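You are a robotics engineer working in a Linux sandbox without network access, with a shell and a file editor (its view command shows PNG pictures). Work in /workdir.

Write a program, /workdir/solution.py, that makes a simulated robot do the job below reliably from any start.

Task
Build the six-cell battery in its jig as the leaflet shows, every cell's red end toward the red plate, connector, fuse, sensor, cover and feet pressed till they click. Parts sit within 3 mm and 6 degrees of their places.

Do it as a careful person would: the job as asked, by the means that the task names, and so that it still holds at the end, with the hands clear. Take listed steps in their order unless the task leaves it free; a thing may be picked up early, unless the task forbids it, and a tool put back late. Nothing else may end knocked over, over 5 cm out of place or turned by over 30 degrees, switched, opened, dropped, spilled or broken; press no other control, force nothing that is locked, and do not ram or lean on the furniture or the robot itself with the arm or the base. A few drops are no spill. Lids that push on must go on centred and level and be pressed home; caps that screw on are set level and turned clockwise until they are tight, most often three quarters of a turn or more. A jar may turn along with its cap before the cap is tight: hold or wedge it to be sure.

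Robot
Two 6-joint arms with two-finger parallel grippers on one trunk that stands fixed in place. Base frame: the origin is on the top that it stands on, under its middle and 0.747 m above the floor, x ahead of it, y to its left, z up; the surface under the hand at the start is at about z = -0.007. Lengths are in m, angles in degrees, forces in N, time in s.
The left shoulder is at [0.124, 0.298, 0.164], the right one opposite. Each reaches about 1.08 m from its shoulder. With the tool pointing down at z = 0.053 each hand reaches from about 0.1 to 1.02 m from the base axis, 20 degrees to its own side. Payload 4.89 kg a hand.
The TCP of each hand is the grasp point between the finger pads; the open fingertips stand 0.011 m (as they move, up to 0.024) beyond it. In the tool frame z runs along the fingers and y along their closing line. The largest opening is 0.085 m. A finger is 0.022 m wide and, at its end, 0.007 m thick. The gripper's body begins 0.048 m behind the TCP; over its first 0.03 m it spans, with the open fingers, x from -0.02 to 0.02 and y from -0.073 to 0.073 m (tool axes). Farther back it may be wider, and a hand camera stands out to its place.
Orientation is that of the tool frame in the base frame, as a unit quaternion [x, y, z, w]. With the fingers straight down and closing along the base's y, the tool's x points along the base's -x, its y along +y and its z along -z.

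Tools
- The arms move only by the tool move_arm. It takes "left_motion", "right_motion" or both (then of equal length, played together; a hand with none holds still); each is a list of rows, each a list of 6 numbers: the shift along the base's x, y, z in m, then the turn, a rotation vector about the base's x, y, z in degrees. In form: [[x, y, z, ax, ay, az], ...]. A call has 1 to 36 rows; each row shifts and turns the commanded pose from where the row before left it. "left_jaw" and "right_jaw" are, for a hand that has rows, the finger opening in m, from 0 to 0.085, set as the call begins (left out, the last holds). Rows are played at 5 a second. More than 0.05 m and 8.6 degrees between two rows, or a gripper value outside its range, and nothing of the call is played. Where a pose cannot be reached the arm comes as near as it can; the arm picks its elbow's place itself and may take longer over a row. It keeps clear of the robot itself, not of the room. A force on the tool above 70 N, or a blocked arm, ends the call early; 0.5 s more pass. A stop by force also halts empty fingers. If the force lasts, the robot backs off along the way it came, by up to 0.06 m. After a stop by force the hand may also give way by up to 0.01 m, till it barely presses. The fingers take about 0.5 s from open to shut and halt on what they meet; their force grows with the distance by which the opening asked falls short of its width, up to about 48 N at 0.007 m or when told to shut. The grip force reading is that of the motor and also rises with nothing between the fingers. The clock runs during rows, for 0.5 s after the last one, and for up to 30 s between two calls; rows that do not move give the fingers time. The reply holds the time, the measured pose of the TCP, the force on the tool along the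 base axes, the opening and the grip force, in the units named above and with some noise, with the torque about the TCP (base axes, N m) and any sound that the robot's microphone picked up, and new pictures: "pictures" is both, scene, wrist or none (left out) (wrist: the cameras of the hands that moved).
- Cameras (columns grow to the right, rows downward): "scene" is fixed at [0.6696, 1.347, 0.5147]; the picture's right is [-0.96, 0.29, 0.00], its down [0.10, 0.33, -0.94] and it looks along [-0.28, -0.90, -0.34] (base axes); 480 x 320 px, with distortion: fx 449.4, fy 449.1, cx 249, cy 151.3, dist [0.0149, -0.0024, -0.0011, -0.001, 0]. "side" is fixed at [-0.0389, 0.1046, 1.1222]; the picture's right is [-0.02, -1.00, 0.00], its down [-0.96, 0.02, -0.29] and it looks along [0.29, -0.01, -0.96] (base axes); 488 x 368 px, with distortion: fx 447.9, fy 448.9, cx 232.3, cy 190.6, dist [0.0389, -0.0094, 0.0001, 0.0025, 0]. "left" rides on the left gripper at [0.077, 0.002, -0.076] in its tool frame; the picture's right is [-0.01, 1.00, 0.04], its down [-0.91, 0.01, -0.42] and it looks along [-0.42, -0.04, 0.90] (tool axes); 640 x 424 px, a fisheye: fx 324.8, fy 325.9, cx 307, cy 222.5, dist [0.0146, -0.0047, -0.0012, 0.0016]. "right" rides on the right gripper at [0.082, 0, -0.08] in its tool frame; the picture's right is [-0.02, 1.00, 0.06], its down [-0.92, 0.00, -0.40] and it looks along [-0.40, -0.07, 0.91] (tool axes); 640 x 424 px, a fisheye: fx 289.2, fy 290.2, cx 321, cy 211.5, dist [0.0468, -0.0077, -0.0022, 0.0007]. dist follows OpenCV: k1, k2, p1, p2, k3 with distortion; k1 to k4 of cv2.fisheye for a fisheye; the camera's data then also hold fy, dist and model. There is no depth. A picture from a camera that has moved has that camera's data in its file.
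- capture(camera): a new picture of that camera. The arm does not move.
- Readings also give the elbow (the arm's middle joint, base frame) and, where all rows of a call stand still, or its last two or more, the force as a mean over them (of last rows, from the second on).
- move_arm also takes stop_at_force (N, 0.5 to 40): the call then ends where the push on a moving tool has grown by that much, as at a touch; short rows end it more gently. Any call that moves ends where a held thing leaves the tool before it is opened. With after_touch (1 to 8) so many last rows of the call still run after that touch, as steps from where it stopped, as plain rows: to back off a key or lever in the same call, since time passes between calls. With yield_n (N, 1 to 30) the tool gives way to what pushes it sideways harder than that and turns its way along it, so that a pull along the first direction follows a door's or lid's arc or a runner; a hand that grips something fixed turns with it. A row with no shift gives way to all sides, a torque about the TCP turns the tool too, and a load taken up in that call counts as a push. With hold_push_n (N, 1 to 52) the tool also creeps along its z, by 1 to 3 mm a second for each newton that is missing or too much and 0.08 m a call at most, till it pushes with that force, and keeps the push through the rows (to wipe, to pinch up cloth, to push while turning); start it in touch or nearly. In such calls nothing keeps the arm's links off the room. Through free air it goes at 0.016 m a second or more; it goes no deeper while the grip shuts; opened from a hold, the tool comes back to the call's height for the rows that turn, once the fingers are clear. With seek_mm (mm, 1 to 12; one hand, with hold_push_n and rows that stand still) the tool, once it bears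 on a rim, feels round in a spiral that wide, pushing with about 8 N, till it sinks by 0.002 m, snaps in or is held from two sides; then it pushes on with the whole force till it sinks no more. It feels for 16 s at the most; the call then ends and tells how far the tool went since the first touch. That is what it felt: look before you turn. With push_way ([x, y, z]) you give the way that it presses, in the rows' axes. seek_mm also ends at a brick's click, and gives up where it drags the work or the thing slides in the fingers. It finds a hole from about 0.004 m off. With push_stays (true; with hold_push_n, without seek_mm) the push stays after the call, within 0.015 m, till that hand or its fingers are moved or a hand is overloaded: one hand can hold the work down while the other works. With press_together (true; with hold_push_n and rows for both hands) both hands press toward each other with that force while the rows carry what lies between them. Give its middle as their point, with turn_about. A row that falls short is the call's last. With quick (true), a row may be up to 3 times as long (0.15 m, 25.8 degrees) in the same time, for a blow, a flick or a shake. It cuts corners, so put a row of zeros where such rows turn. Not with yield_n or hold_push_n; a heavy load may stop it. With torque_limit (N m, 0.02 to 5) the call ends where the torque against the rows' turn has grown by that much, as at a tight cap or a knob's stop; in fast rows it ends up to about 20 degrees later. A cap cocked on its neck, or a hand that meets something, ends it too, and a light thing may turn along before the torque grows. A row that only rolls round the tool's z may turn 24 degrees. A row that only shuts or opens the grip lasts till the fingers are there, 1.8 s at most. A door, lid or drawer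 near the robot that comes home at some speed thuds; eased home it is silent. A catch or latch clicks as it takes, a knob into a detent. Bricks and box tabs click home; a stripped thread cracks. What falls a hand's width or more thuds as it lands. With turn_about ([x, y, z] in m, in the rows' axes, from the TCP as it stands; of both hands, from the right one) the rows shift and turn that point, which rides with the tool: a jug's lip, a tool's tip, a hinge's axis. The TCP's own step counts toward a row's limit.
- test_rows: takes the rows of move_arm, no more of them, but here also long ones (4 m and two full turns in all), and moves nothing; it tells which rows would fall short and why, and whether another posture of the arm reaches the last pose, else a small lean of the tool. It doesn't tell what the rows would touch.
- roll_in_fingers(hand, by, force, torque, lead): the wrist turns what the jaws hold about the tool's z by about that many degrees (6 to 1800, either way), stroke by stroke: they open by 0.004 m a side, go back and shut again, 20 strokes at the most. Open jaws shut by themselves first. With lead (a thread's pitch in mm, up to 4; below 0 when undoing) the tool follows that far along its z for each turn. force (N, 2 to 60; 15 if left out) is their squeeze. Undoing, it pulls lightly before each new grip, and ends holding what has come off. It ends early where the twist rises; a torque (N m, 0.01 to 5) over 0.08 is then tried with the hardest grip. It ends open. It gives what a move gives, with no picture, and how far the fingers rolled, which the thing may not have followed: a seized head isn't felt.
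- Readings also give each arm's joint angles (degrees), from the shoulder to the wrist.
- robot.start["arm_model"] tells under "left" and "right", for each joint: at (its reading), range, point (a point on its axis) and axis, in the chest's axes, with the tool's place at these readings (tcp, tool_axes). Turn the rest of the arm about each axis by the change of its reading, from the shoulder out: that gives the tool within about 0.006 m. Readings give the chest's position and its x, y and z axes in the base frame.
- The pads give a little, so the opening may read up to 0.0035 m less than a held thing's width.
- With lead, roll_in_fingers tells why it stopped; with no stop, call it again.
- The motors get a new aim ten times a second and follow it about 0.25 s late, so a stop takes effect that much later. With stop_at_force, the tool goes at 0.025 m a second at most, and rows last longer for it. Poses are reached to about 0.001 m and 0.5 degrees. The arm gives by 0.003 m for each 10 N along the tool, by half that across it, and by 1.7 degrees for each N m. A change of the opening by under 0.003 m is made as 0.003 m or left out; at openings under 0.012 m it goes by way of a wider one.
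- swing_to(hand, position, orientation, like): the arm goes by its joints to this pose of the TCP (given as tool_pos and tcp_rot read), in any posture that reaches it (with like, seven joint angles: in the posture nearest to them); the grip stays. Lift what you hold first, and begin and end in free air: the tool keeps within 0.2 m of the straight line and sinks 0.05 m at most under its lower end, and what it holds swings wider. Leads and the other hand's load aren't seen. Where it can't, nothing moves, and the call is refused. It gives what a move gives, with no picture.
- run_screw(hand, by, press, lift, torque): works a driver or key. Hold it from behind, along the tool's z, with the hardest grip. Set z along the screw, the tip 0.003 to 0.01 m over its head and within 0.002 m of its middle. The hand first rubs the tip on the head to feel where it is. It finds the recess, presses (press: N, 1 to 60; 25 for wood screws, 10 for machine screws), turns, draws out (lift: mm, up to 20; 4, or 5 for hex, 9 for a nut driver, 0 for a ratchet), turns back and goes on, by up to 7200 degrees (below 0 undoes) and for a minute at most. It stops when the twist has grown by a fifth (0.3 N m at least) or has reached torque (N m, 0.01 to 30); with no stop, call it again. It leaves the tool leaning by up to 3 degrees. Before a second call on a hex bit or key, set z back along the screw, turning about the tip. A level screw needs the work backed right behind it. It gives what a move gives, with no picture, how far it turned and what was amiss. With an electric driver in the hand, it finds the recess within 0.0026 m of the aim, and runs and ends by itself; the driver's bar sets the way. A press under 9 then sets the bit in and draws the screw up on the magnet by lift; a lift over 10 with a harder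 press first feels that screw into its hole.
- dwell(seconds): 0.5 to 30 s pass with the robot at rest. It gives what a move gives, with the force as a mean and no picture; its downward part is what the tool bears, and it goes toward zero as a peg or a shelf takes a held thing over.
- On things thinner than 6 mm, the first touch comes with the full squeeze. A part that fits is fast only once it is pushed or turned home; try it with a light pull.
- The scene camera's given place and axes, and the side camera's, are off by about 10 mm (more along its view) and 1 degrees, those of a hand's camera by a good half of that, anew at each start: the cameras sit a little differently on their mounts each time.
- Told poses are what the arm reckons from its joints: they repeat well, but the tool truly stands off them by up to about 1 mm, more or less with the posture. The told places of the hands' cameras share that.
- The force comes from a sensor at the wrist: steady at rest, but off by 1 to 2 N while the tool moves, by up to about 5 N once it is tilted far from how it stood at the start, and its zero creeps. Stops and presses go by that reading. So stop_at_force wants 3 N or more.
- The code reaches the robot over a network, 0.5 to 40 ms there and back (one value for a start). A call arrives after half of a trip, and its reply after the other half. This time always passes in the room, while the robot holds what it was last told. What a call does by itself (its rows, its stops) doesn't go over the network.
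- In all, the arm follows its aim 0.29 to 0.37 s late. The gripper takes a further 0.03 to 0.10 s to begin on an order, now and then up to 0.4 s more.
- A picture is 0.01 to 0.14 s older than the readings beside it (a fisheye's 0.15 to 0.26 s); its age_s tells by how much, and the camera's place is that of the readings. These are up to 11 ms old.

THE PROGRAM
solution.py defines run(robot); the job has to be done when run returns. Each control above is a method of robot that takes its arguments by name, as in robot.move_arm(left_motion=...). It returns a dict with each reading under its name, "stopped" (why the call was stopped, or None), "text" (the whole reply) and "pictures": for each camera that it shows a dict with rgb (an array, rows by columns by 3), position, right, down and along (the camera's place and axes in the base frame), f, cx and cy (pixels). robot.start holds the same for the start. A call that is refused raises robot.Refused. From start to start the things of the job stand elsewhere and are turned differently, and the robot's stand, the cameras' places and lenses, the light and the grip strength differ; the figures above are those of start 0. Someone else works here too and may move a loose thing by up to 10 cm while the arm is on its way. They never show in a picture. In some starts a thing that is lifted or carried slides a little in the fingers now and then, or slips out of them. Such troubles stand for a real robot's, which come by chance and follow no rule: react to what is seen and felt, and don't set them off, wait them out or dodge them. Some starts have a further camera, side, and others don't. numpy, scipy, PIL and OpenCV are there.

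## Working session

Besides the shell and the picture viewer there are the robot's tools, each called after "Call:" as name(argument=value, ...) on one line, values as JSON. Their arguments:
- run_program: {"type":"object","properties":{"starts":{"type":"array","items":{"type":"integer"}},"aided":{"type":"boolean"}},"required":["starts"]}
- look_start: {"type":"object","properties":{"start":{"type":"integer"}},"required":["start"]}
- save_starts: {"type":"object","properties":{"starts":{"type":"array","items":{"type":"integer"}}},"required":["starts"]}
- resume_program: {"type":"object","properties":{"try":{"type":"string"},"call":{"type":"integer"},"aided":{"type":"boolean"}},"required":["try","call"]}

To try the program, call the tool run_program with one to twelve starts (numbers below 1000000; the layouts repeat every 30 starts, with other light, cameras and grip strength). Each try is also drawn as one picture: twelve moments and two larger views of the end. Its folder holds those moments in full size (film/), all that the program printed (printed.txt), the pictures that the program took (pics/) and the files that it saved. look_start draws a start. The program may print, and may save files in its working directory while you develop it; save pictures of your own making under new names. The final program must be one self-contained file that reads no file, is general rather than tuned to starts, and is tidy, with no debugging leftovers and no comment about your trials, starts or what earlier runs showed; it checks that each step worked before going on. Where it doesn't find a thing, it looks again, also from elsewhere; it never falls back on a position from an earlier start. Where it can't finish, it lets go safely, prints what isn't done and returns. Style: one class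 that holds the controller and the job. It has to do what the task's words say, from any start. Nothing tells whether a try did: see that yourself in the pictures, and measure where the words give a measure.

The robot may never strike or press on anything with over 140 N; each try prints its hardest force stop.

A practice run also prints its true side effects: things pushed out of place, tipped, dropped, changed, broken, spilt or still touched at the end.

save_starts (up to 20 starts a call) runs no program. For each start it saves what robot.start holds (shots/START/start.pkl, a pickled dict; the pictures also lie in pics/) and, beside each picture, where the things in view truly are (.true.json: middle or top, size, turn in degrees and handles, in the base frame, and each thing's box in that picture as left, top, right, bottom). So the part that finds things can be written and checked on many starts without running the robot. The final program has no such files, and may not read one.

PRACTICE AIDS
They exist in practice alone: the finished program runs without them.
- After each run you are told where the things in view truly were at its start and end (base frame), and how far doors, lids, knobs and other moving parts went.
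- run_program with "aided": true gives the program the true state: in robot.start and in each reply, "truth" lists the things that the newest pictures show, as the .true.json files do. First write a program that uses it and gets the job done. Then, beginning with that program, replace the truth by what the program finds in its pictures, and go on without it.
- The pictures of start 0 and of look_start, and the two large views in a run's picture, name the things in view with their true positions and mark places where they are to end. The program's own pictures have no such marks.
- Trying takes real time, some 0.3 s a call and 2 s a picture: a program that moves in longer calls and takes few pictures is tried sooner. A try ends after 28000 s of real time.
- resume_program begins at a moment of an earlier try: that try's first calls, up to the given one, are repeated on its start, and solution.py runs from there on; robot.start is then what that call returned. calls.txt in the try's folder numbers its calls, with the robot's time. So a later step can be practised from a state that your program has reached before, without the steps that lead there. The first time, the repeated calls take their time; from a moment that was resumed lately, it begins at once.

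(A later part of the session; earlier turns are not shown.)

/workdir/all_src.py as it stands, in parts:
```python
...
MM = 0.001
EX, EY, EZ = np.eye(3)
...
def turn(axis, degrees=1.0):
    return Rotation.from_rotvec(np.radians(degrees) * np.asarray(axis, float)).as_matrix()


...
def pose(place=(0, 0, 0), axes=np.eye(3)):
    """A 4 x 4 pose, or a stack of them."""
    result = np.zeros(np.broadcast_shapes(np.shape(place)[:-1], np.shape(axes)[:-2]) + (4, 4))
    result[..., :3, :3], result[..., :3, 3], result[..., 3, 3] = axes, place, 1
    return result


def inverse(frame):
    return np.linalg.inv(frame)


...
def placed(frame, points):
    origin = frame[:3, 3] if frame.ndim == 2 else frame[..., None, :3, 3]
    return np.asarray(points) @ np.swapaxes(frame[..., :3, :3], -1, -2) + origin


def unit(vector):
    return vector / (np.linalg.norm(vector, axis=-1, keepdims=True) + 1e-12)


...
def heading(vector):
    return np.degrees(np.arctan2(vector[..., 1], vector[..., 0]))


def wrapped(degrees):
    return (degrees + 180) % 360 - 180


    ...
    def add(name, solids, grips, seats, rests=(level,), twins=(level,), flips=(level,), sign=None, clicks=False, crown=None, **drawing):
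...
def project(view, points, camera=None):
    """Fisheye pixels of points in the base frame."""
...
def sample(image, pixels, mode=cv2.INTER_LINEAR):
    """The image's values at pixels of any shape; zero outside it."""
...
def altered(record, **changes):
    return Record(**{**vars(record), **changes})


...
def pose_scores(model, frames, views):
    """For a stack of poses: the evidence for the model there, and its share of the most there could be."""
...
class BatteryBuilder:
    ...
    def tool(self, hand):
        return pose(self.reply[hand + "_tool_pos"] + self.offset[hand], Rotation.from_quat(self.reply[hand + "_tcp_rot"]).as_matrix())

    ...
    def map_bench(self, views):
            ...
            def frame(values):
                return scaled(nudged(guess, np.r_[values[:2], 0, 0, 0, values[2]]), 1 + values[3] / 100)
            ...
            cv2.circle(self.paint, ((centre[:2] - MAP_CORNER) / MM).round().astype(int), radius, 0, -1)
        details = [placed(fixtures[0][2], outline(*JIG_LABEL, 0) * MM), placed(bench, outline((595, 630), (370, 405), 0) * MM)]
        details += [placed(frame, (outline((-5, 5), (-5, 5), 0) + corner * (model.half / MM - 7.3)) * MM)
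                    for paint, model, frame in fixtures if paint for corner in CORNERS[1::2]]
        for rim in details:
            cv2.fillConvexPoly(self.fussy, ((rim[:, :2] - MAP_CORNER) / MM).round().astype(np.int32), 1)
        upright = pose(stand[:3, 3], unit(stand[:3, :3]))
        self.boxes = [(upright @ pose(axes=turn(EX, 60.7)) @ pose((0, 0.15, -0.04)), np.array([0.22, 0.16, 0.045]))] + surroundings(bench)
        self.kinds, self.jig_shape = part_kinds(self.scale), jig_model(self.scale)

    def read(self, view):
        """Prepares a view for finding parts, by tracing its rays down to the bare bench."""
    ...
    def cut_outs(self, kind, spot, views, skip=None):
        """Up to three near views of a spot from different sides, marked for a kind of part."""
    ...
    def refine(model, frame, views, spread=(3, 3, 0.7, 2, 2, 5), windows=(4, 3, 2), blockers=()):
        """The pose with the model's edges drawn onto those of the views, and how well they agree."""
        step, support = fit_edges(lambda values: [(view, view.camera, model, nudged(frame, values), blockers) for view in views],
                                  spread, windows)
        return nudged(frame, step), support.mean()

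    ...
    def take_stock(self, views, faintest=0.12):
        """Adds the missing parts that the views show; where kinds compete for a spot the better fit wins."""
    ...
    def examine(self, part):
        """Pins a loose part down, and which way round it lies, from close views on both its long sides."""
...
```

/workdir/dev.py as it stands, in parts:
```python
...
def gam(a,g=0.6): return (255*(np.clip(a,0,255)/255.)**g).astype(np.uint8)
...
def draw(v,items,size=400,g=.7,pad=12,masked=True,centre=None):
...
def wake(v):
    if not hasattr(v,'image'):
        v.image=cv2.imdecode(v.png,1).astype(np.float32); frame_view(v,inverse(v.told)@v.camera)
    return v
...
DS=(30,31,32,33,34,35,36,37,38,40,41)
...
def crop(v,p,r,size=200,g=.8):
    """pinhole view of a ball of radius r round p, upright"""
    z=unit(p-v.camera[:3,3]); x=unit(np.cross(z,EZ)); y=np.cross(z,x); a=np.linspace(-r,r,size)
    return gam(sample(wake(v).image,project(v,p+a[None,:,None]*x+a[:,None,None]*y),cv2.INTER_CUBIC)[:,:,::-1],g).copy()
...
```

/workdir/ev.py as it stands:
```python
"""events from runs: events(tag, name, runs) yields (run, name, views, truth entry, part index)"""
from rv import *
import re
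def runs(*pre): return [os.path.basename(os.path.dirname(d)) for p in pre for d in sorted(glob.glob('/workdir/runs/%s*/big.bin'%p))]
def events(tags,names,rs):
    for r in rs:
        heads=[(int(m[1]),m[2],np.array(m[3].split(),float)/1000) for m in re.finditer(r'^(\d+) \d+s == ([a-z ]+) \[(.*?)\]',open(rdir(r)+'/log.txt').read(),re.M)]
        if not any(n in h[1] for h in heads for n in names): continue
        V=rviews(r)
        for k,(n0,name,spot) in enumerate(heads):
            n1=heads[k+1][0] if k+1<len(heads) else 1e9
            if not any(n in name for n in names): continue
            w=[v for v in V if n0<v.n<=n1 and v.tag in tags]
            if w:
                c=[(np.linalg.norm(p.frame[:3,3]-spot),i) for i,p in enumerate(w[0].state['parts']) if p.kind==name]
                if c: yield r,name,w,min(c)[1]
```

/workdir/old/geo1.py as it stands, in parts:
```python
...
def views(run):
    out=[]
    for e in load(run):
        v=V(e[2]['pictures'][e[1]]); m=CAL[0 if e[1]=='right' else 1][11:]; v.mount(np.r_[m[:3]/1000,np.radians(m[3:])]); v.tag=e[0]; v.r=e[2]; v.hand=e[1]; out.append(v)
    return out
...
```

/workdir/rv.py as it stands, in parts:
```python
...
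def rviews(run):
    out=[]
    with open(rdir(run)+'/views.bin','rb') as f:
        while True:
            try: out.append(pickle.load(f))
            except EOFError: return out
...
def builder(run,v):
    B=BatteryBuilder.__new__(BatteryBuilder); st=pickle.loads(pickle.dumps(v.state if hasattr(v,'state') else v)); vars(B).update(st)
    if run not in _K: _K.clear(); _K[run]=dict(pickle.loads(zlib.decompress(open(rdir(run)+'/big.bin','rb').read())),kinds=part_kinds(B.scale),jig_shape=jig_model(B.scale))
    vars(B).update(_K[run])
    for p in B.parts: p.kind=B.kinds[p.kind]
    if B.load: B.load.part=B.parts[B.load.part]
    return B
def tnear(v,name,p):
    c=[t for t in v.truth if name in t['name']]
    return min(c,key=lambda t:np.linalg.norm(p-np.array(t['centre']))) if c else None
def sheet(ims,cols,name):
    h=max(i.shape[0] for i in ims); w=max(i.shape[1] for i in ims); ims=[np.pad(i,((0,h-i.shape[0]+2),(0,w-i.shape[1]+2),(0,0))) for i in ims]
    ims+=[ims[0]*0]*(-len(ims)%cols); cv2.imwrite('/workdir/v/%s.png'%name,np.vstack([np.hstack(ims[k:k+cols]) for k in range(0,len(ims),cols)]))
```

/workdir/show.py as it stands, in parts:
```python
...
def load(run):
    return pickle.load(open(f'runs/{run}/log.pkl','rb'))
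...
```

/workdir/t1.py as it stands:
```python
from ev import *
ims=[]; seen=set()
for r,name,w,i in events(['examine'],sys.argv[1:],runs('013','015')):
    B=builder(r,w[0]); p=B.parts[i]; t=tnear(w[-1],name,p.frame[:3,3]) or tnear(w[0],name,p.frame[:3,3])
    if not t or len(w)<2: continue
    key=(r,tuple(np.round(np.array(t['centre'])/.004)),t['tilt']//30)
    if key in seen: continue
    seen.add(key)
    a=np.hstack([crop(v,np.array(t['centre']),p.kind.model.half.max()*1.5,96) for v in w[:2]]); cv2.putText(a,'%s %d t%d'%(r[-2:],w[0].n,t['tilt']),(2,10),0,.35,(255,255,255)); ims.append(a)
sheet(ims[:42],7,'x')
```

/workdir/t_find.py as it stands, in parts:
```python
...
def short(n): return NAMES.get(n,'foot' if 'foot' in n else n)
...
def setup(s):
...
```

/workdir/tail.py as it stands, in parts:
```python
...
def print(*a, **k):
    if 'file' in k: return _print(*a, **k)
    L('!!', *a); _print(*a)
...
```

View /workdir/v/x.png

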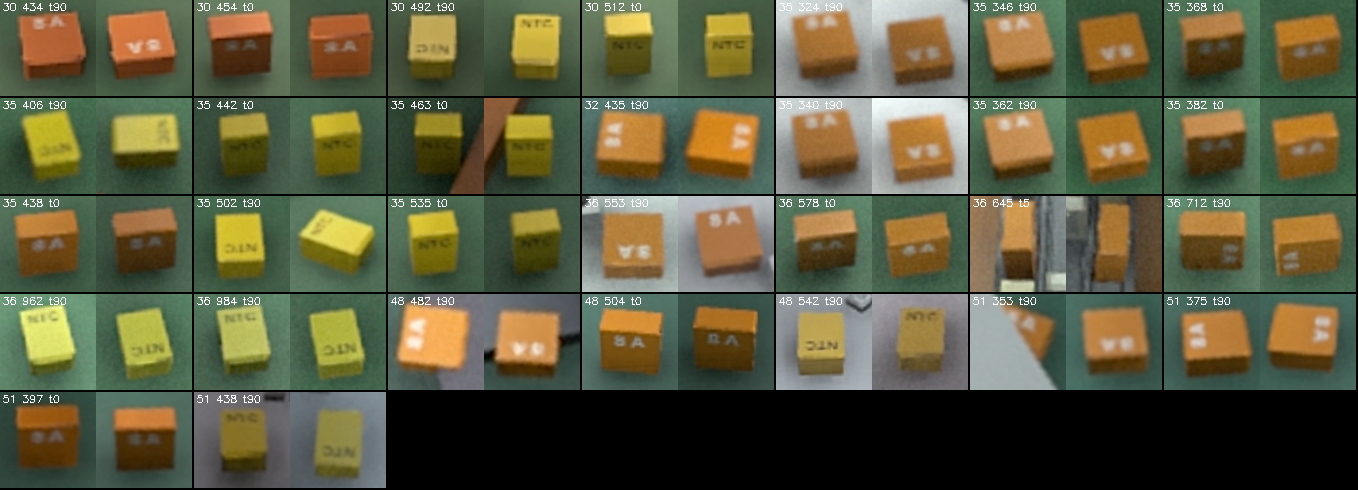

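```bash
cd /workdir && python t1.py conn && cp v/x.png v/a.png && sed -i 's/1.5,96/(1.5 if "board" not in name else 1.15),96 if "board" not in name else 190/; s/sheet(ims\[:42\],7/sheet(ims[:42],7 if "board" not in name else 4/' t1.py && python t1.py board && python - <<'E'
import cv2,numpy as np
from rv import *
V=[v for v in rviews('015_start51') if v.n in (464,466,486,488,493,495)]
c=np.hstack([crop(v,np.array([.187,.082,.002]),.014,120) for v in V])
sheet([cv2.imread('v/a.png'),c],1,'a')
E
```

```text
(no output)
```

View /workdir/v/a.png

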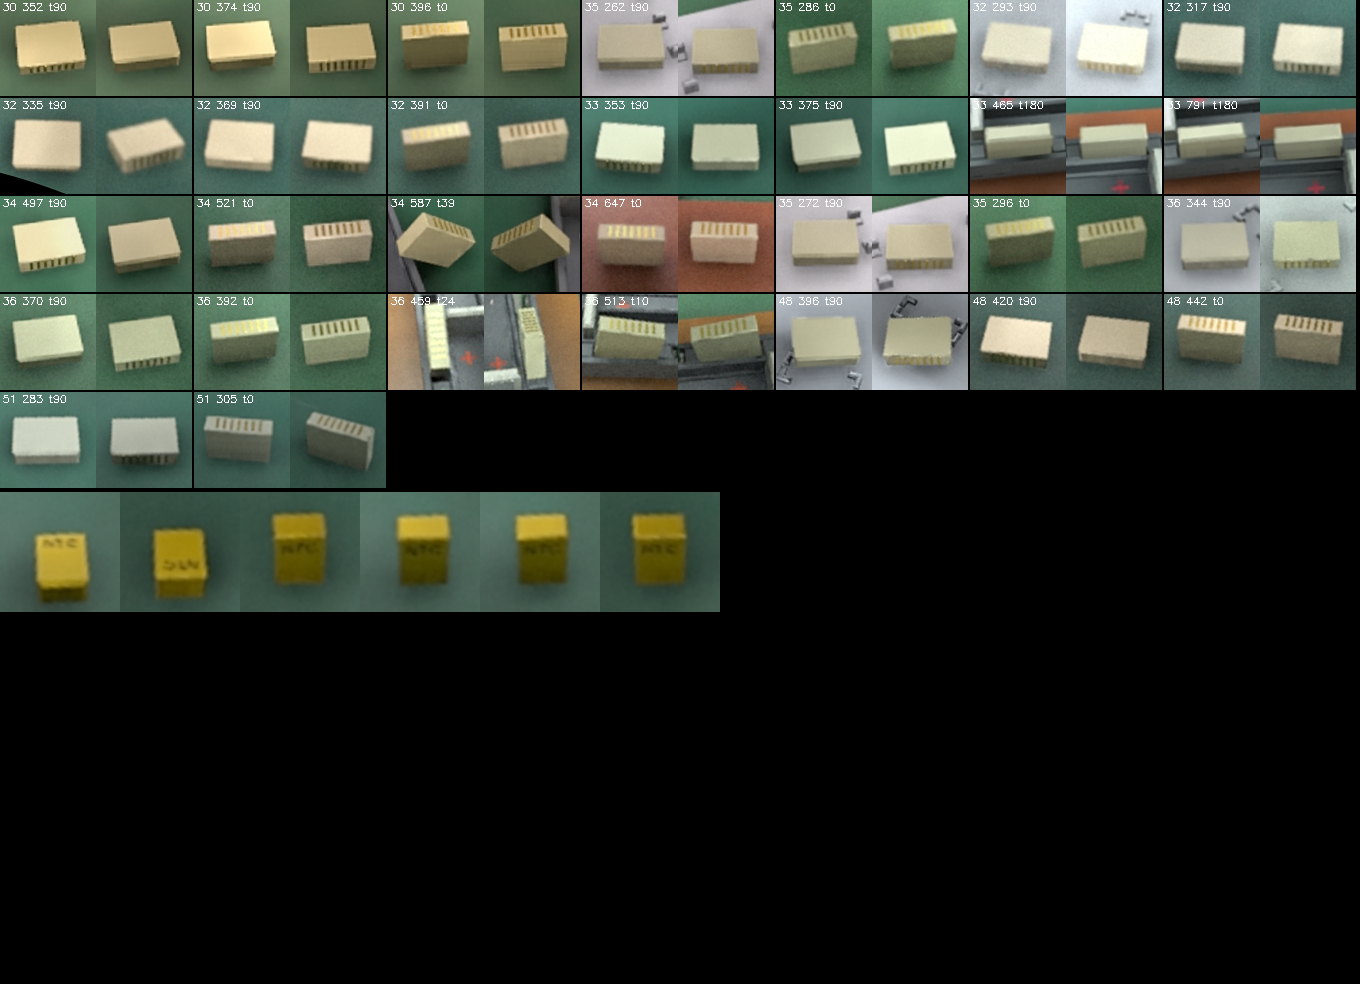

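View /workdir/v/x.png

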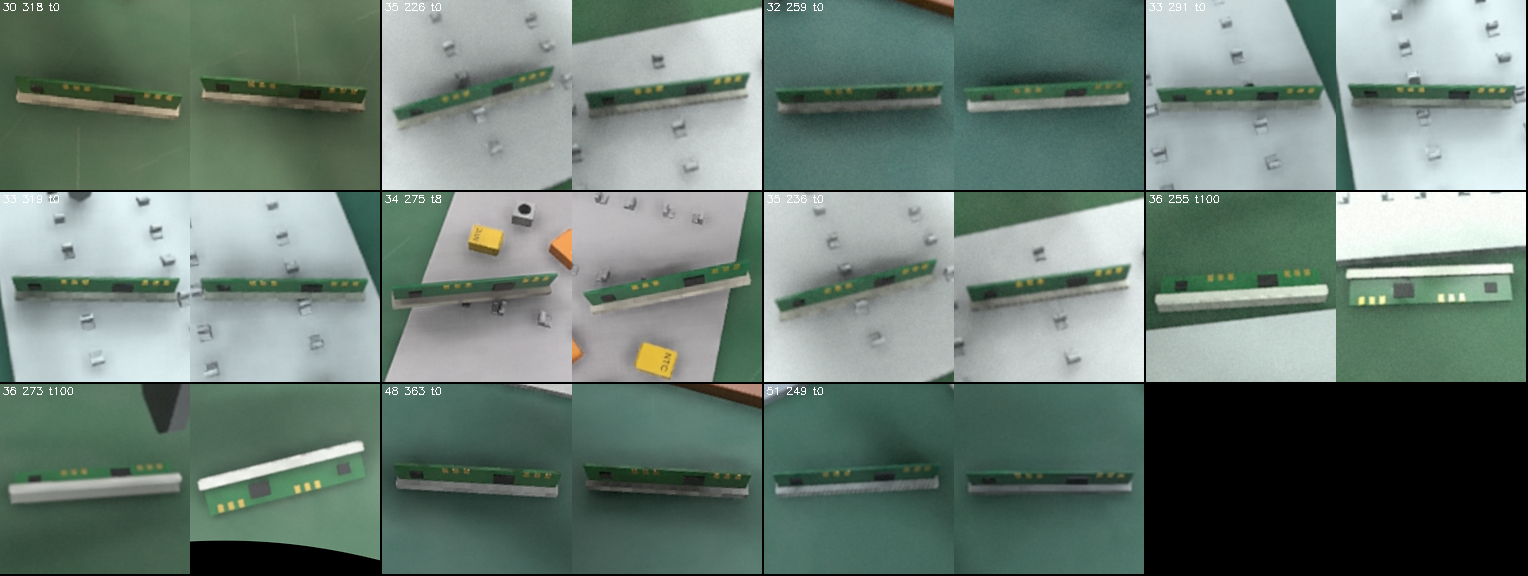

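```bash
cd /workdir && cat ed.py par.sh t_find.py t_plan.py | head -120
```

```text
import glob
def _f(a):
    c=[f for f in sorted(glob.glob('/workdir/src/*.py'))+['/workdir/tail.py'] if a in open(f).read()]; assert len(c)==1,(a,c); return c[0]
def sub(a,b):
    f=_f(a); s=open(f).read(); assert s.count(a)==1,(f,a,s.count(a)); open(f,'w').write(s.replace(a,b))
def put(new,old=None):
    """replace the function/method with the name of new's first def (or old) by new"""
    import re
    new=new.strip('\n')+'\n'; m=re.search(r'^( *)def (\w+)\(',new,re.M); ind=m.group(1); head='\n'+ind+'def '+(old or m.group(2))+'('
    c=[f for f in sorted(glob.glob('/workdir/src/*.py')) if head in open(f).read()]; assert len(c)==1,(head,c)
    s=open(c[0]).read(); i=s.index(head)+1; L=s[i:].split('\n'); k=1
    while k<len(L) and (not L[k].strip() or L[k].startswith(ind+' ')): k+=1
    while not L[k-1].strip(): k-=1
    open(c[0],'w').write(s[:i]+new+'\n'.join(L[k:]))
#!/bin/bash
# usage: par.sh script.py args...  (splits args over 2 procs)
export OMP_NUM_THREADS=1 OPENBLAS_NUM_THREADS=1 OPENCV_FOR_THREADS_NUM=1
f=$1; shift; a=(); b=(); i=0
for x in "$@"; do if ((i++%2)); then b+=($x); else a+=($x); fi; done
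(python $f "${a[@]}" 2>&1 & python $f "${b[@]}" 2>&1; wait) | sort -s -n -k1,1
from dev import *
NAMES={'battery shell':'shell','battery cover':'cover','battery cell':'cell','protection board':'board','battery connector':'connector','thermal fuse':'fuse','heat sensor':'sensor'}
def short(n): return NAMES.get(n,'foot' if 'foot' in n else n)
ORDER=("cover","shell","cell","plus plate","connector","sensor","fuse","board","minus plate","link plate","foot")
def setup(s):
    vs=data(s)[1]; w=[wake(v) for v in vs if v.tag in('survey','jig')]; sv=[v for v in w if v.tag=='survey']
    B=BatteryBuilder(Record(start=pickle.load(open('/workdir/shots/0/start.pkl','rb'))))
    for h in SIDE: B.learn_camera([v for v in sv if v.hand==h])
    B.calibrate(w,B.spot_jig(sv))
    for v in vs:
        if not hasattr(v,'image'): v.told=shifted(v.told,B.offset[v.hand]); v.tool=shifted(v.tool,B.offset[v.hand]); v.camera=v.told@B.mount[v.hand]
    B.rest=[]
    B.map_bench(w)
    for v in w: B.read(v)
    T={}
    for v in vs:
        for t in v.truth or []: T[(t['name'],)+tuple(np.round(np.array(t['centre'][:2])/.01))]=t
    return B,w,vs,list(T.values())
def match(p,T):
    c=[t for t in T if short(t['name'])==p.kind.name]
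    return min([np.linalg.norm(p.frame[:3,3]-t['centre'])*1000 for t in c] or [-1])
def report(B,w,T,s):
    out=[]; ims=[]
    for n in ORDER:
        k=B.kinds[n]; f=[p for p in B.parts if p.kind is k]
        nxt=max([q.share for q in B.rest if q.kind is k and not any(overlap(q,p) for p in B.parts)] or [0])
        riv=max([(q.evidence/p.evidence,q.kind.name[:4]) for p in f for q in B.rest if q.kind is not k and overlap(p,q) and q.evidence<4*p.evidence] or [(0,'')])
        out.append((n[:4]+' %.2f'%min([p.share for p in f] or [0])+''.join('!%d'%match(p,T) for p in f if match(p,T)>3.5 and n!='foot')+' MISS'*B.missing(n)+('/%.2f'%nxt if nxt else '')+(' (%.2f %s)'%riv if riv[0]>.8 else '')).replace('0.','.'))
        for p in f: ims.append(draw(B.cut_outs(k,p.frame[:3,3],w,p)[0],[(k.model,p.frame)],150,.8,6))
    cv2.imwrite(f'v/f{s}.png',mont(ims,9)); return ' | '.join(out)
if __name__=='__main__':
  for s in (map(int,sys.argv[1:])):
    B,w,vs,T=setup(s); w+=[B.read(wake(v)) for v in vs if v.tag[0]=='tray' and os.environ.get('TRAY')]; t0=time.time(); B.take_stock(w); print(s,'%.0fs'%(time.time()-t0),report(B,w,T,s),flush=True)
from t_find import *
def show(p): return 'NONE' if not p else '%s seat %s w %.0f/%.0f tilt %.0f>%.0f tip %s m %.2f'%((p.hand[0],p.seat,p.width*1000,p.opening*1000)+tuple(np.degrees(np.arccos(-np.clip((x@p.grasp)[2,2],-1,1))) for x in (p.part.frame,p.goal))+((placed(p.grasp,tip_reach(p.width)*EZ)*1000).round(),getattr(p,'merit',0)))
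if __name__=='__main__':
  for s in map(int,sys.argv[1:]):
    B,w,vs,T=setup(s); B.take_stock(w)
    for p in B.in_the_way():
        t0=time.time(); m=B.plan(p,p.frame,(1,2)); print(s,'clear',p.kind.name,show(m),'%.1fs'%(time.time()-t0)); p.frame=m.goal
    for n in sum(STEPS,()):
        for p in [p for p in B.parts if p.kind.name==n]:
            out=[]; t0=time.time()
            for k in range(4):
                m=B.plan(p,p.frame); out.append(show(m))
                if not m or m.seat is not None: break
                p.frame=m.goal
            p.seat=B.free_seats(p.kind)[0]; p.frame=B.seat_pose(p.kind,p.seat) if n!='shell' else shifted(B.jig,p.kind.model.half[2]*EZ); (len(out)>1 or 'tilt 0>0' not in out[0] and ' w 6' not in out[0] or 'NONE' in out) and print(s,n,' -> '.join(out),'%.1fs'%(time.time()-t0))
```

```bash
cd /workdir && mkdir -p cases && cat > mkcases.py <<'E'
"""cases/<run>.pkl : list of (name, state, views(png), truth, part index) for examine; DS starts get a pseudo run dir"""
from ev import *
import t_find
for r in runs(*sys.argv[1:]) if sys.argv[1]!='DS' else []:
    out=[]; seen=set()
    for r,name,w,i in events(['examine'],[''],[r]):
        p=w[0].state['parts'][i]; c=[t for t in (tnear(v,name,p.frame[:3,3]) for v in w[::-1]) if t and np.linalg.norm(t['centre']-p.frame[:3,3])<.02]
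        t=c[0] if c else None
        key=(name,tuple(np.round(np.array(t['centre'])/.004)),t['tilt']//30) if t else (name,tuple(np.round(p.frame[:2,3]/.02)))
        if len(w)>1 and key not in seen: seen.add(key); out.append((name,w,t,i))
    pickle.dump(out,open('cases/%s.pkl'%r,'wb')); print(r,len(out))
if sys.argv[1]=='DS':
  for s in DS:
    B,w,vs,T=t_find.setup(s); B.take_stock(w); d='runs/000_start%d'%s; os.makedirs(d,exist_ok=True); big=('ground','paint','fussy','surface','rays')
    open(d+'/big.bin','wb').write(zlib.compress(pickle.dumps({k:getattr(B,k) for k in big}),1)); open(d+'/log.txt','w')
    st={k:v for k,v in vars(B).items() if k not in big+('robot','reply','kinds','jig_shape')}; st['parts']=[altered(p,kind=p.kind.name) for p in B.parts]
    G={}; out=[]
    for k,v in enumerate(vs):
        if isinstance(v.tag,tuple): v.n=k; v.state=st; G.setdefault(v.tag,[]).append(v)
    for tag,g in G.items():
        name=t_find.short(tag[0]); c=[(np.linalg.norm(p.frame[:3,3]-tag[1]),i) for i,p in enumerate(B.parts) if p.kind.name==name]
        if len(g)>1 and c and min(c)[0]<.02:
            t=tnear(g[0],name,np.array(tag[1])); out.append((name,g,t if t and np.linalg.norm(np.subtract(t['centre'],tag[1]))<.02 else None,min(c)[1]))
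    pickle.dump(out,open('cases/000_start%d.pkl'%s,'wb')); print(s,len(out),flush=True)
E
python mkcases.py 013 015 2>&1 | tr '\n' ';' & python mkcases.py DS 2>&1 | tr '\n' ';'; wait
```

```text
013_start30 19;013_start32 8;013_start35 17;015_start32 14;015_start33 15;015_start34 12;015_start35 18;015_start36 35;015_start44 13;015_start48 22;015_start51 14;30 16;31 16;32 17;33 15;34 16;35 16;36 16;37 17;38 17;40 17;41 16;
```

```bash
cd /workdir && cat > cs.py <<'E'
from rv import *
def cases(names,rs=None):
    for f in sorted(glob.glob('/workdir/cases/*.pkl')):
        r=os.path.basename(f)[:-4]
        if rs and r not in rs: continue
        for name,w,t,i in pickle.load(open(f,'rb')):
            if any(n in name for n in names):
                B=builder(r,w[0]); yield r,B,B.parts[i],[B.read(wake(v)) for v in w],t
def tframe(t):
    """candidate true frames"""
    R=turn(EZ,t['yaw']+90*('plate' in t['name']))
    return [pose(t['centre'],R@turn(a,s*t['tilt'])) for a in (EX,EY) for s in (1,-1)]
E
cat > t1.py <<'E'
from cs import *
acc={}
for r,B,p,w,t in cases(['board','conn','fuse','sens','plate']):
    if not t: continue
    k=p.kind; spot=p.frame[:3,3]; it=iter(w); B.look=lambda *a:next(it); B.read=lambda v:v; B.find_again=lambda *a:0
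    try: B.examine(p)
    except RuntimeError: continue
    if np.linalg.norm(p.frame[:3,3]-t['centre'])>.0016 or abs(np.degrees(np.arccos(p.frame[2,2]))-t['tilt'])>5: continue
    H=k.model.half/B.scale*1000
    for v in w:
      for tw in k.twins:
        F=p.frame@pose(axes=tw); e=unit(placed(inverse(F),v.camera[:3,3])); top=k.name=='connector'
        if (e[2] if top else e[1])<(.65 if k.name!='board' else .4): continue
        X,Z=np.meshgrid(np.arange(-round(H[0])-2,round(H[0])+2.01,.1),np.arange(-12,12.01,.1)[::-1])
        P=np.stack([X,Z,0*X+H[2]],-1) if top else np.stack([X,0*X+(.8 if k.name=='board' else H[1]),Z],-1)
        acc.setdefault(k.name,[]).append(sample(v.image*B.balance[v.hand],project(v,placed(F,P*B.scale*MM)),cv2.INTER_CUBIC))
ims=[]
for n,l in acc.items():
    a=gam(np.mean(l,0)[:,:,::-1],.8).copy(); print(n,len(l))
    for x in range(-40,41,5): u=a.shape[1]//2+10*x; cv2.line(a,(u,0),(u,6),(0,255,255)); cv2.putText(a,str(x),(u-8,16),0,.3,(0,255,255))
    for z in range(-10,11,5): u=120-10*z; cv2.line(a,(0,u),(6,u),(0,255,255))
    ims.append(a)
ims.sort(key=lambda a:-a.shape[1]); sheet([np.hstack(ims[:2]),np.hstack(ims[2:5]),np.hstack(ims[5:])],1,'x')
E
time python t1.py
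```

```text
fuse 46
sensor 45
connector 38
link plate 12
board 16Traceback (most recent call last):
  File "/workdir/t1.py", line 23, in <module>
    ims.sort(key=lambda a:-a.shape[1]); sheet([np.hstack(ims[:2]),np.hstack(ims[2:5]),np.hstack(ims[5:])],1,'x')
                                                                                      ~~~~~~~~~^^^^^^^^^
    return _nx.concatenate(arrs, 1, dtype=dtype, casting=casting)
           ~~~~~~~~~~~~~~~^^^^^^^^^^^^^^^^^^^^^^^^^^^^^^^^^^^^^^^
ValueError: need at least one array to concatenate

real	4m19.510s
user	4m21.754s
sys	0m2.904s
```

View /workdir/v/x.png

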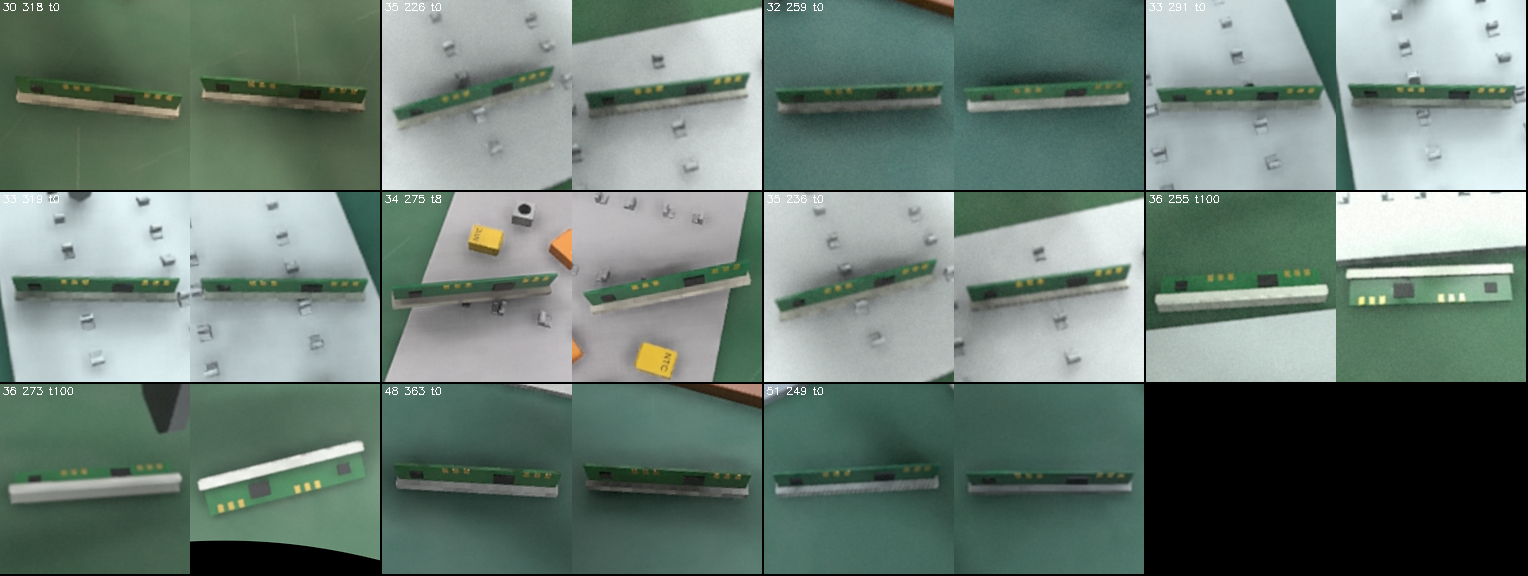

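```bash
cd /workdir && cat > t_ex.py <<'E'
"""t_ex.py half names... ; prints cases where examine is off"""
from cs import *
half=int(sys.argv[1]); names=os.environ.get('N','').split(',')
rs=[os.path.basename(f)[:-4] for f in sorted(glob.glob('cases/*.pkl'))][half::2]; res={}; n=0; t0=time.time(); sh={}
for r,B,p,w,t in cases(names,rs):
    it=itertools.cycle(w); B.look=lambda *a:next(it); B.read=lambda v:v; B.find_again=lambda *a:0; n+=1; name=p.kind.name
    if p.seat is not None: continue
    try: B.examine(p)
    except RuntimeError as e: print(r,w[0].n,name,'LOST',t and t['tilt']); continue
    res[r,w[0].n]=p.frame
    if t:
        d=(p.frame[:3,3]-t['centre'])*1000; tilt=np.degrees(np.arccos(np.clip(p.frame[2,2],-1,1))); yaw=wrapped(heading(p.frame[:3,0])-t['yaw']-90*('plate' in name))
        bad=np.linalg.norm(d)>2.2 or name!='cell' and abs(tilt-t['tilt'])>7 or name!='foot' and abs(p.frame[2,0])<.7 and min(abs(yaw),999 if name in('cell','shell','cover') else 180-abs(yaw))>6
        if bad: print(r,w[0].n,name,'d',d.round(1),'tilt %.0f true %d yaw %.0f'%(tilt,t['tilt'],yaw),'up',p.frame[2,:3].round(1))
pickle.dump(res,open('cases/res%d.bin'%half,'wb')); print(999,n,'cases %.0fs'%(time.time()-t0))
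E
./par.sh t_ex.py 0 1; cat > t1.py <<'E'
from cs import *
acc={}; res={**pickle.load(open('cases/res0.bin','rb')),**pickle.load(open('cases/res1.bin','rb'))}
for r,B,p,w,t in cases(['board','conn','fuse','sens','plate']):
    k=p.kind; p.frame=res.get((r,w[0].n))
    if not t or p.frame is None or np.linalg.norm(p.frame[:3,3]-t['centre'])>.0016 or abs(np.degrees(np.arccos(p.frame[2,2]))-t['tilt'])>5: continue
    H=k.model.half/B.scale*1000
    for v in w:
      for tw in k.twins:
        F=p.frame@pose(axes=tw); e=unit(placed(inverse(F),v.camera[:3,3])); top=k.name=='connector'
        if (e[2] if top else e[1])<(.65 if k.name[-4:] not in('oard','late') or 'link' in k.name else .4): continue
        X,Z=np.meshgrid(np.arange(-round(H[0])-2,round(H[0])+2.01,.1),np.arange(-12,12.01,.1)[::-1])
        P=np.stack([X,Z,0*X+H[2]],-1) if top else np.stack([X,0*X+(.8 if k.name=='board' else H[1]),Z],-1)
        acc.setdefault(k.name,[]).append(sample(v.image*B.balance[v.hand],project(v,placed(F,P*B.scale*MM)),cv2.INTER_CUBIC))
ims=[]; pickle.dump({n:np.mean(l,0) for n,l in acc.items()},open('cases/faces.bin','wb'))
for n,l in acc.items():
    a=gam(np.mean(l,0)[:,:,::-1],.8).copy()
    for x in range(-40,41,5): u=a.shape[1]//2+10*x; cv2.line(a,(u,0),(u,6),(0,255,255)); cv2.putText(a,str(x),(u-8,16),0,.3,(0,255,255))
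    for z in range(-10,11,5): u=120-10*z; cv2.line(a,(0,u),(6,u),(0,255,255))
    ims.append(a)
ims.sort(key=lambda a:-a.shape[1]); sheet([np.hstack(ims[:2]),np.hstack(ims[2:])],1,'x')
E
python t1.py
```

```text
000_start31 28 shell d [-0.5 -8.8  1. ] tilt 0 true 0 yaw 0 up [-0. -0.  1.]
000_start31 34 link plate d [-0.4 -1.7  1.6] tilt 11 true 0 yaw -180 up [ 0.  -0.2  1. ]
000_start33 59 shell d [ 3.1  6.6 -0.9] tilt 0 true 0 yaw -0 up [0. 0. 1.]
000_start35 64 minus plate d [3.5 1.9 0.8] tilt 0 true 0 yaw -179 up [0. 0. 1.]
000_start40 36 fuse d [-0.5 -0.6  2.3] tilt 90 true 108 yaw 0 up [-0.  1. -0.]
000_start40 60 link plate d [-13.2 -21.6  -6.1] tilt 90 true 0 yaw 18 up [-0.  1.  0.]
000_start30 36 link plate d [ 1.6  2.3 -0.3] tilt 0 true 0 yaw -0 up [ 0. -0.  1.]
000_start34 60 shell d [-2.2 -5.8  0.5] tilt 0 true 0 yaw 0 up [ 0. -0.  1.]
000_start34 64 link plate d [-1.1  0.  -0.7] tilt 11 true 0 yaw 180 up [0.  0.2 1. ]
000_start36 28 link plate d [ 0.7 -2.3  0.7] tilt 0 true 0 yaw -179 up [ 0. -0.  1.]
000_start36 50 cell d [-1.9  0.9  3.3] tilt 0 true 130 yaw -1 up [-0. -0.  1.]
000_start38 34 shell d [-1.3  2.4  0.3] tilt 1 true 2 yaw -1 up [-0. -0.  1.]
000_start41 28 link plate d [ 1.8 -0.2  1.5] tilt 12 true 0 yaw -1 up [0.1 0.2 1. ]
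000_start41 56 board LOST 0
000_start41 60 fuse d [1.7 0.5 0.5] tilt 101 true 83 yaw 0 up [-0.   1.  -0.2]
013_start30 76 shell d [-6.2  3.6  1.4] tilt 2 true 2 yaw 0 up [0. 0. 1.]
013_start30 208 link plate d [ 1.6 -0.6 -1.2] tilt 9 true 0 yaw -0 up [ 0.  -0.2  1. ]
013_start32 179 link plate d [ 0.7  0.6 -0.3] tilt 90 true 90 yaw 154 up [0. 1. 0.]
015_start33 122 link plate d [-0.3 -0.1 -3. ] tilt 90 true 0 yaw 6 up [ 0.  1. -0.]
015_start33 142 link plate d [-0.8 -1.3 -6. ] tilt 90 true 0 yaw -2 up [ 0.  1. -0.]
015_start33 291 board d [-0.1  0.7 -1.8] tilt 113 true 0 yaw 2 up [ 0.1  0.9 -0.4]
015_start33 465 connector d [-1.1  0.6 -1. ] tilt 7 true 180 yaw 180 up [-0.  -0.1  1. ]
015_start33 791 connector d [ 0.9 -0.4 -1.2] tilt 6 true 180 yaw -180 up [-0.   0.1  1. ]
015_start35 502 sensor LOST None
015_start44 253 minus plate LOST 0
015_start44 264 minus plate LOST None
015_start44 301 minus plate LOST None
015_start44 312 minus plate LOST None
015_start44 325 minus plate LOST None
015_start44 343 minus plate LOST None
015_start44 354 minus plate LOST None
015_start44 505 minus plate LOST None
015_start44 612 minus plate LOST None
015_start44 623 minus plate LOST None
015_start51 353 fuse d [ 0.8  0.2 -0.3] tilt 90 true 90 yaw -89 up [-0.  1. -0.]
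015_start51 486 sensor d [-0.5 -0.2 -0.7] tilt 180 true 0 yaw 2 up [-0. -0. -1.]
015_start32 335 connector LOST None
015_start32 435 fuse d [-0.3  0.9 -0.1] tilt 90 true 90 yaw 89 up [0. 1. 0.]
015_start34 275 board d [-2.3 13.2 -5.2] tilt 93 true 8 yaw 180 up [ 0.1  1.  -0.1]
015_start34 378 board LOST None
015_start34 421 board LOST None
015_start34 587 connector d [-0.5 -0.4 -3.5] tilt 9 true 39 yaw -168 up [ 0.1 -0.1  1. ]
015_start36 273 board LOST None
015_start36 459 connector d [-0.4 -0.7 -3.9] tilt 90 true 24 yaw 113 up [ 1. -0. -0.]
015_start36 513 connector LOST 10
015_start36 645 fuse d [-1.5 -4.3 -6.6] tilt 6 true 5 yaw 177 up [0.1 0.1 1. ]
015_start36 1082 cell LOST None
015_start36 1151 cell d [ 0.8 -1.  -4.3] tilt 6 true 9 yaw 5 up [ 0.1 -0.1  1. ]
015_start36 1205 cell d [ 0.9  0.7 -2.5] tilt 9 true 24 yaw 4 up [-0.2 -0.   1. ]
015_start36 1725 cell d [ 3.  -1.5 -8.8] tilt 0 true 9 yaw -5 up [-0.  0.  1.]
015_start36 1785 cell d [ 0.4 -1.5 -8.8] tilt 0 true 27 yaw 2 up [0. 0. 1.]
015_start36 1990 cell d [ 2.6 -1.7 -7.8] tilt 0 true 27 yaw -4 up [0. 0. 1.]
015_start36 2021 cell d [ 2.7 -1.1 -8.8] tilt 0 true 38 yaw 5 up [-0.  0.  1.]
015_start36 2050 cell d [ 2.  -0.9 -7.8] tilt 0 true 39 yaw 7 up [-0.  0.  1.]
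015_start48 179 link plate d [0.3 0.  0.5] tilt 89 true 95 yaw 114 up [-0.1  1.   0. ]
015_start48 650 cell d [-0.6  0.6  2.8] tilt 0 true 6 yaw 1 up [ 0. -0.  1.]
015_start48 668 cell d [-0.3  0.2  2.5] tilt 0 true 13 yaw 1 up [0. 0. 1.]
999 177 cases 166s
999 189 cases 171s
```

View /workdir/v/x.png

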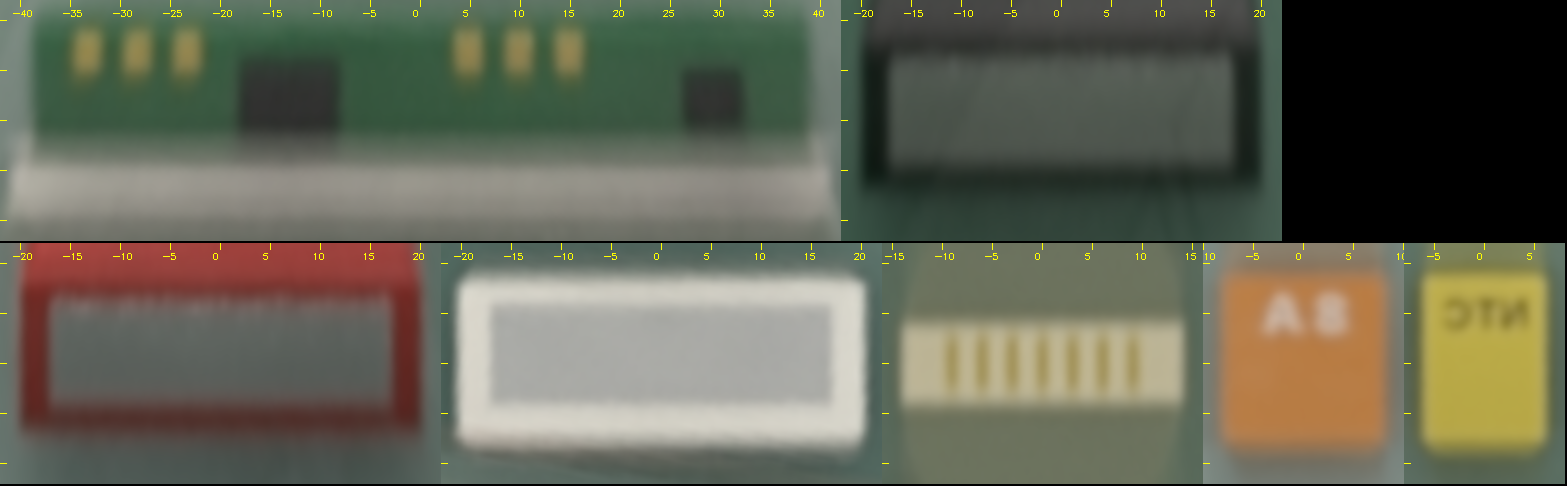

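```bash
cd /workdir && cat > t2.py <<'E'
from cs import *
res={**pickle.load(open('cases/res0.bin','rb')),**pickle.load(open('cases/res1.bin','rb'))}
want=[tuple(a.split(':')) for a in sys.argv[1:]]; want=[('%03d_start%s'%(int(a),b),int(c)) for a,b,c in want]; ims=[]
for r in sorted({a for a,_ in want}):
  for name,w,t,i in pickle.load(open('cases/%s.pkl'%r,'rb')):
    if (r,w[0].n) not in want: continue
    B=builder(r,w[0]); p=B.parts[i]; w=[B.read(wake(v)) for v in w]; k=p.kind; c=B.cut_outs(k,p.frame[:3,3],w,p); F=res.get((r,w[0].n),p.frame)
    T=max([B.refine(k.model,f,c,(1,1,.7,2,2,1),(2,2)) for f in tframe(t)],key=lambda x:x[1]) if t else (F,0); ev,sh=pose_scores(k.model,np.array([F,T[0]]),c)
    print(r,w[0].n,name,'found/true ev',ev.round(),'share',sh,'support %.2f %.2f'%(B.refine(k.model,F,c,windows=())[1],T[1]),'prior off',((p.frame-T[0])[:3,3]*1000).round())
    ims+=[draw(v,[(k.model,F)],230,.9,10) for v in w[:2]]
sheet(ims,6,'x')
E
python t2.py 0:31:28 0:31:34 0:35:64 0:40:60 0:30:36 0:36:50 0:41:56 15:33:122 15:33:142 15:33:291 15:34:275 15:48:650 15:32:435 15:36:513 15:44:253
```

```text
000_start30 36 link plate found/true ev [427. 542.] share [0.42 0.54] support 0.69 0.82 prior off [-0. -0.  0.]
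000_start31 28 shell found/true ev [11607. 12170.] share [0.7  0.73] support 0.60 0.82 prior off [-0. -1. -1.]
000_start31 34 link plate found/true ev [562. 492.] share [0.61 0.45] support 0.72 0.68 prior off [ 0. -0.  1.]
000_start35 64 minus plate found/true ev [450. 333.] share [0.42 0.31] support 0.56 0.36 prior off [-1. -1.  1.]
000_start36 50 cell found/true ev [1075. 1439.] share [0.57 0.74] support 0.60 0.84 prior off [-1.  0.  3.]
000_start40 60 link plate found/true ev [305. 287.] share [0.27 0.35] support 0.24 0.68 prior off [ 0. -0.  1.]
000_start41 56 board found/true ev [157. 391.] share [0.07 0.16] support 0.44 0.53 prior off [ 1. -1. -1.]
015_start32 435 fuse found/true ev [363. 480.] share [0.64 0.84] support 0.49 0.77 prior off [-0. -0. -1.]
015_start33 122 link plate found/true ev [564. 478.] share [0.43 0.42] support 0.46 0.63 prior off [ 1.  4. -3.]
015_start33 142 link plate found/true ev [534. 513.] share [0.42 0.45] support 0.55 0.63 prior off [-0. -0.  1.]
015_start33 291 board found/true ev [951. 756.] share [0.33 0.3 ] support 0.55 0.49 prior off [-0. -1. -1.]
015_start34 275 board found/true ev [581. 461.] share [0.18 0.17] support 0.52 0.56 prior off [ 0.  0. -0.]
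015_start36 513 connector found/true ev [129. 299.] share [0.16 0.37] support 0.43 0.77 prior off [-0. -1. -1.]
015_start44 253 minus plate found/true ev [38. 64.] share [0.04 0.07] support 0.56 0.63 prior off [0. 0. 0.]
015_start48 650 cell found/true ev [1207. 1411.] share [0.66 0.74] support 0.62 0.87 prior off [0. 3. 2.]
```

View /workdir/v/x.png

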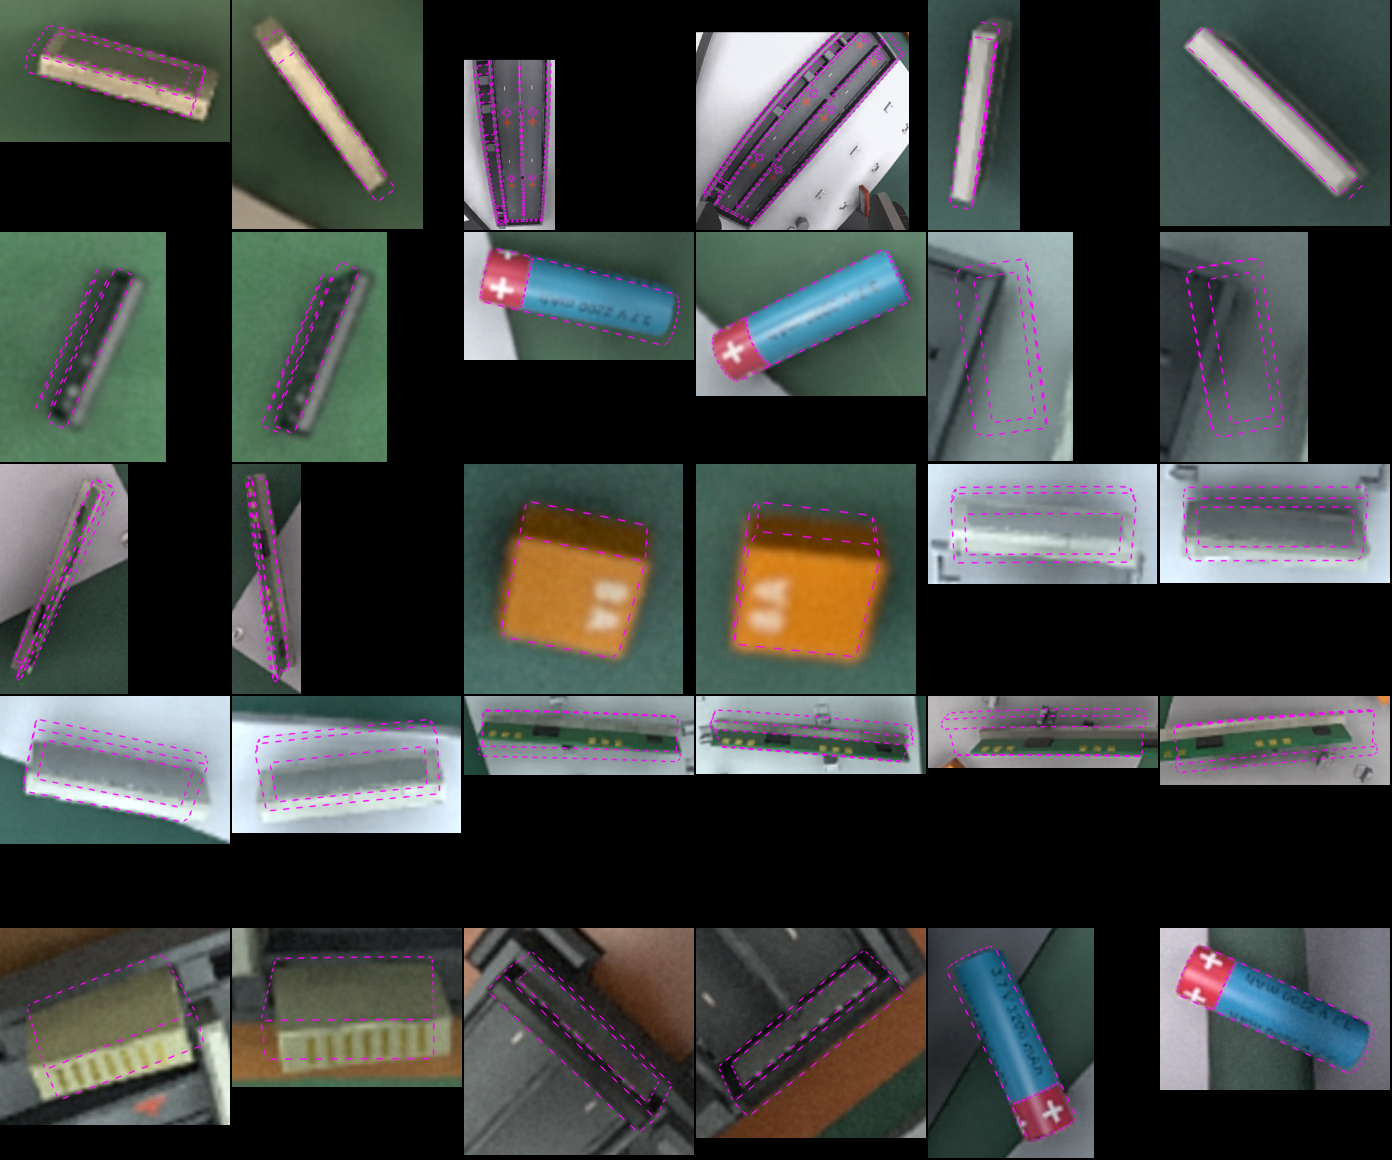

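```bash
cd /workdir && cat > mkload.py <<'E'
from ev import *
for r in runs(*sys.argv[1:]):
    out=[]
    for v in rviews(r):
        l=v.state['load']
        if l and v.tag in('insert','set_down','hand_over','sight_load','offer'):
            name=v.state['parts'][l.part].kind; t=tnear(v,name,(v.tool@l.held)[:3,3])
            if t and np.linalg.norm(t['centre']-(v.tool@l.held)[:3,3])<.025: out.append((name,v,t))
    pickle.dump(out,open('cases/%s.load'%r,'wb')); print(r,len(out),end='; ')
E
python mkload.py 013 015; cat > t2.py <<'E'
from rv import *
ims={}
for f in sorted(glob.glob('cases/*.load')):
    r=os.path.basename(f)[:-5]; got=set()
    for name,v,t in pickle.load(open(f,'rb')):
        if v.tag!='insert' or name in got or name in('shell','cover','cell'): continue
        got.add(name); B=builder(r,v); wake(v); F=v.tool@B.load.held; c=project(v,placed(v.tool,np.array([.012,0,.03]))).astype(int)
        a=cv2.resize(gam(v.image[c[1]-55:c[1]+45,c[0]-25:c[0]+25,::-1],.8),None,fx=2,fy=2,interpolation=cv2.INTER_CUBIC); cv2.putText(a,'%s %d'%(r[-2:],v.n),(2,10),0,.35,(0,255,255)); ims.setdefault(name,[]).append(a)
sheet([a for n in ims for a in (ims[n]*7)[:7]],14,'x')
E
python t2.py
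```

```text
013_start30 20; 013_start32 6; 013_start35 20; 015_start32 9; 015_start33 13; 015_start34 14; 015_start35 25; 015_start36 43; 015_start44 4; 015_start48 18; 015_start51 13; 
```

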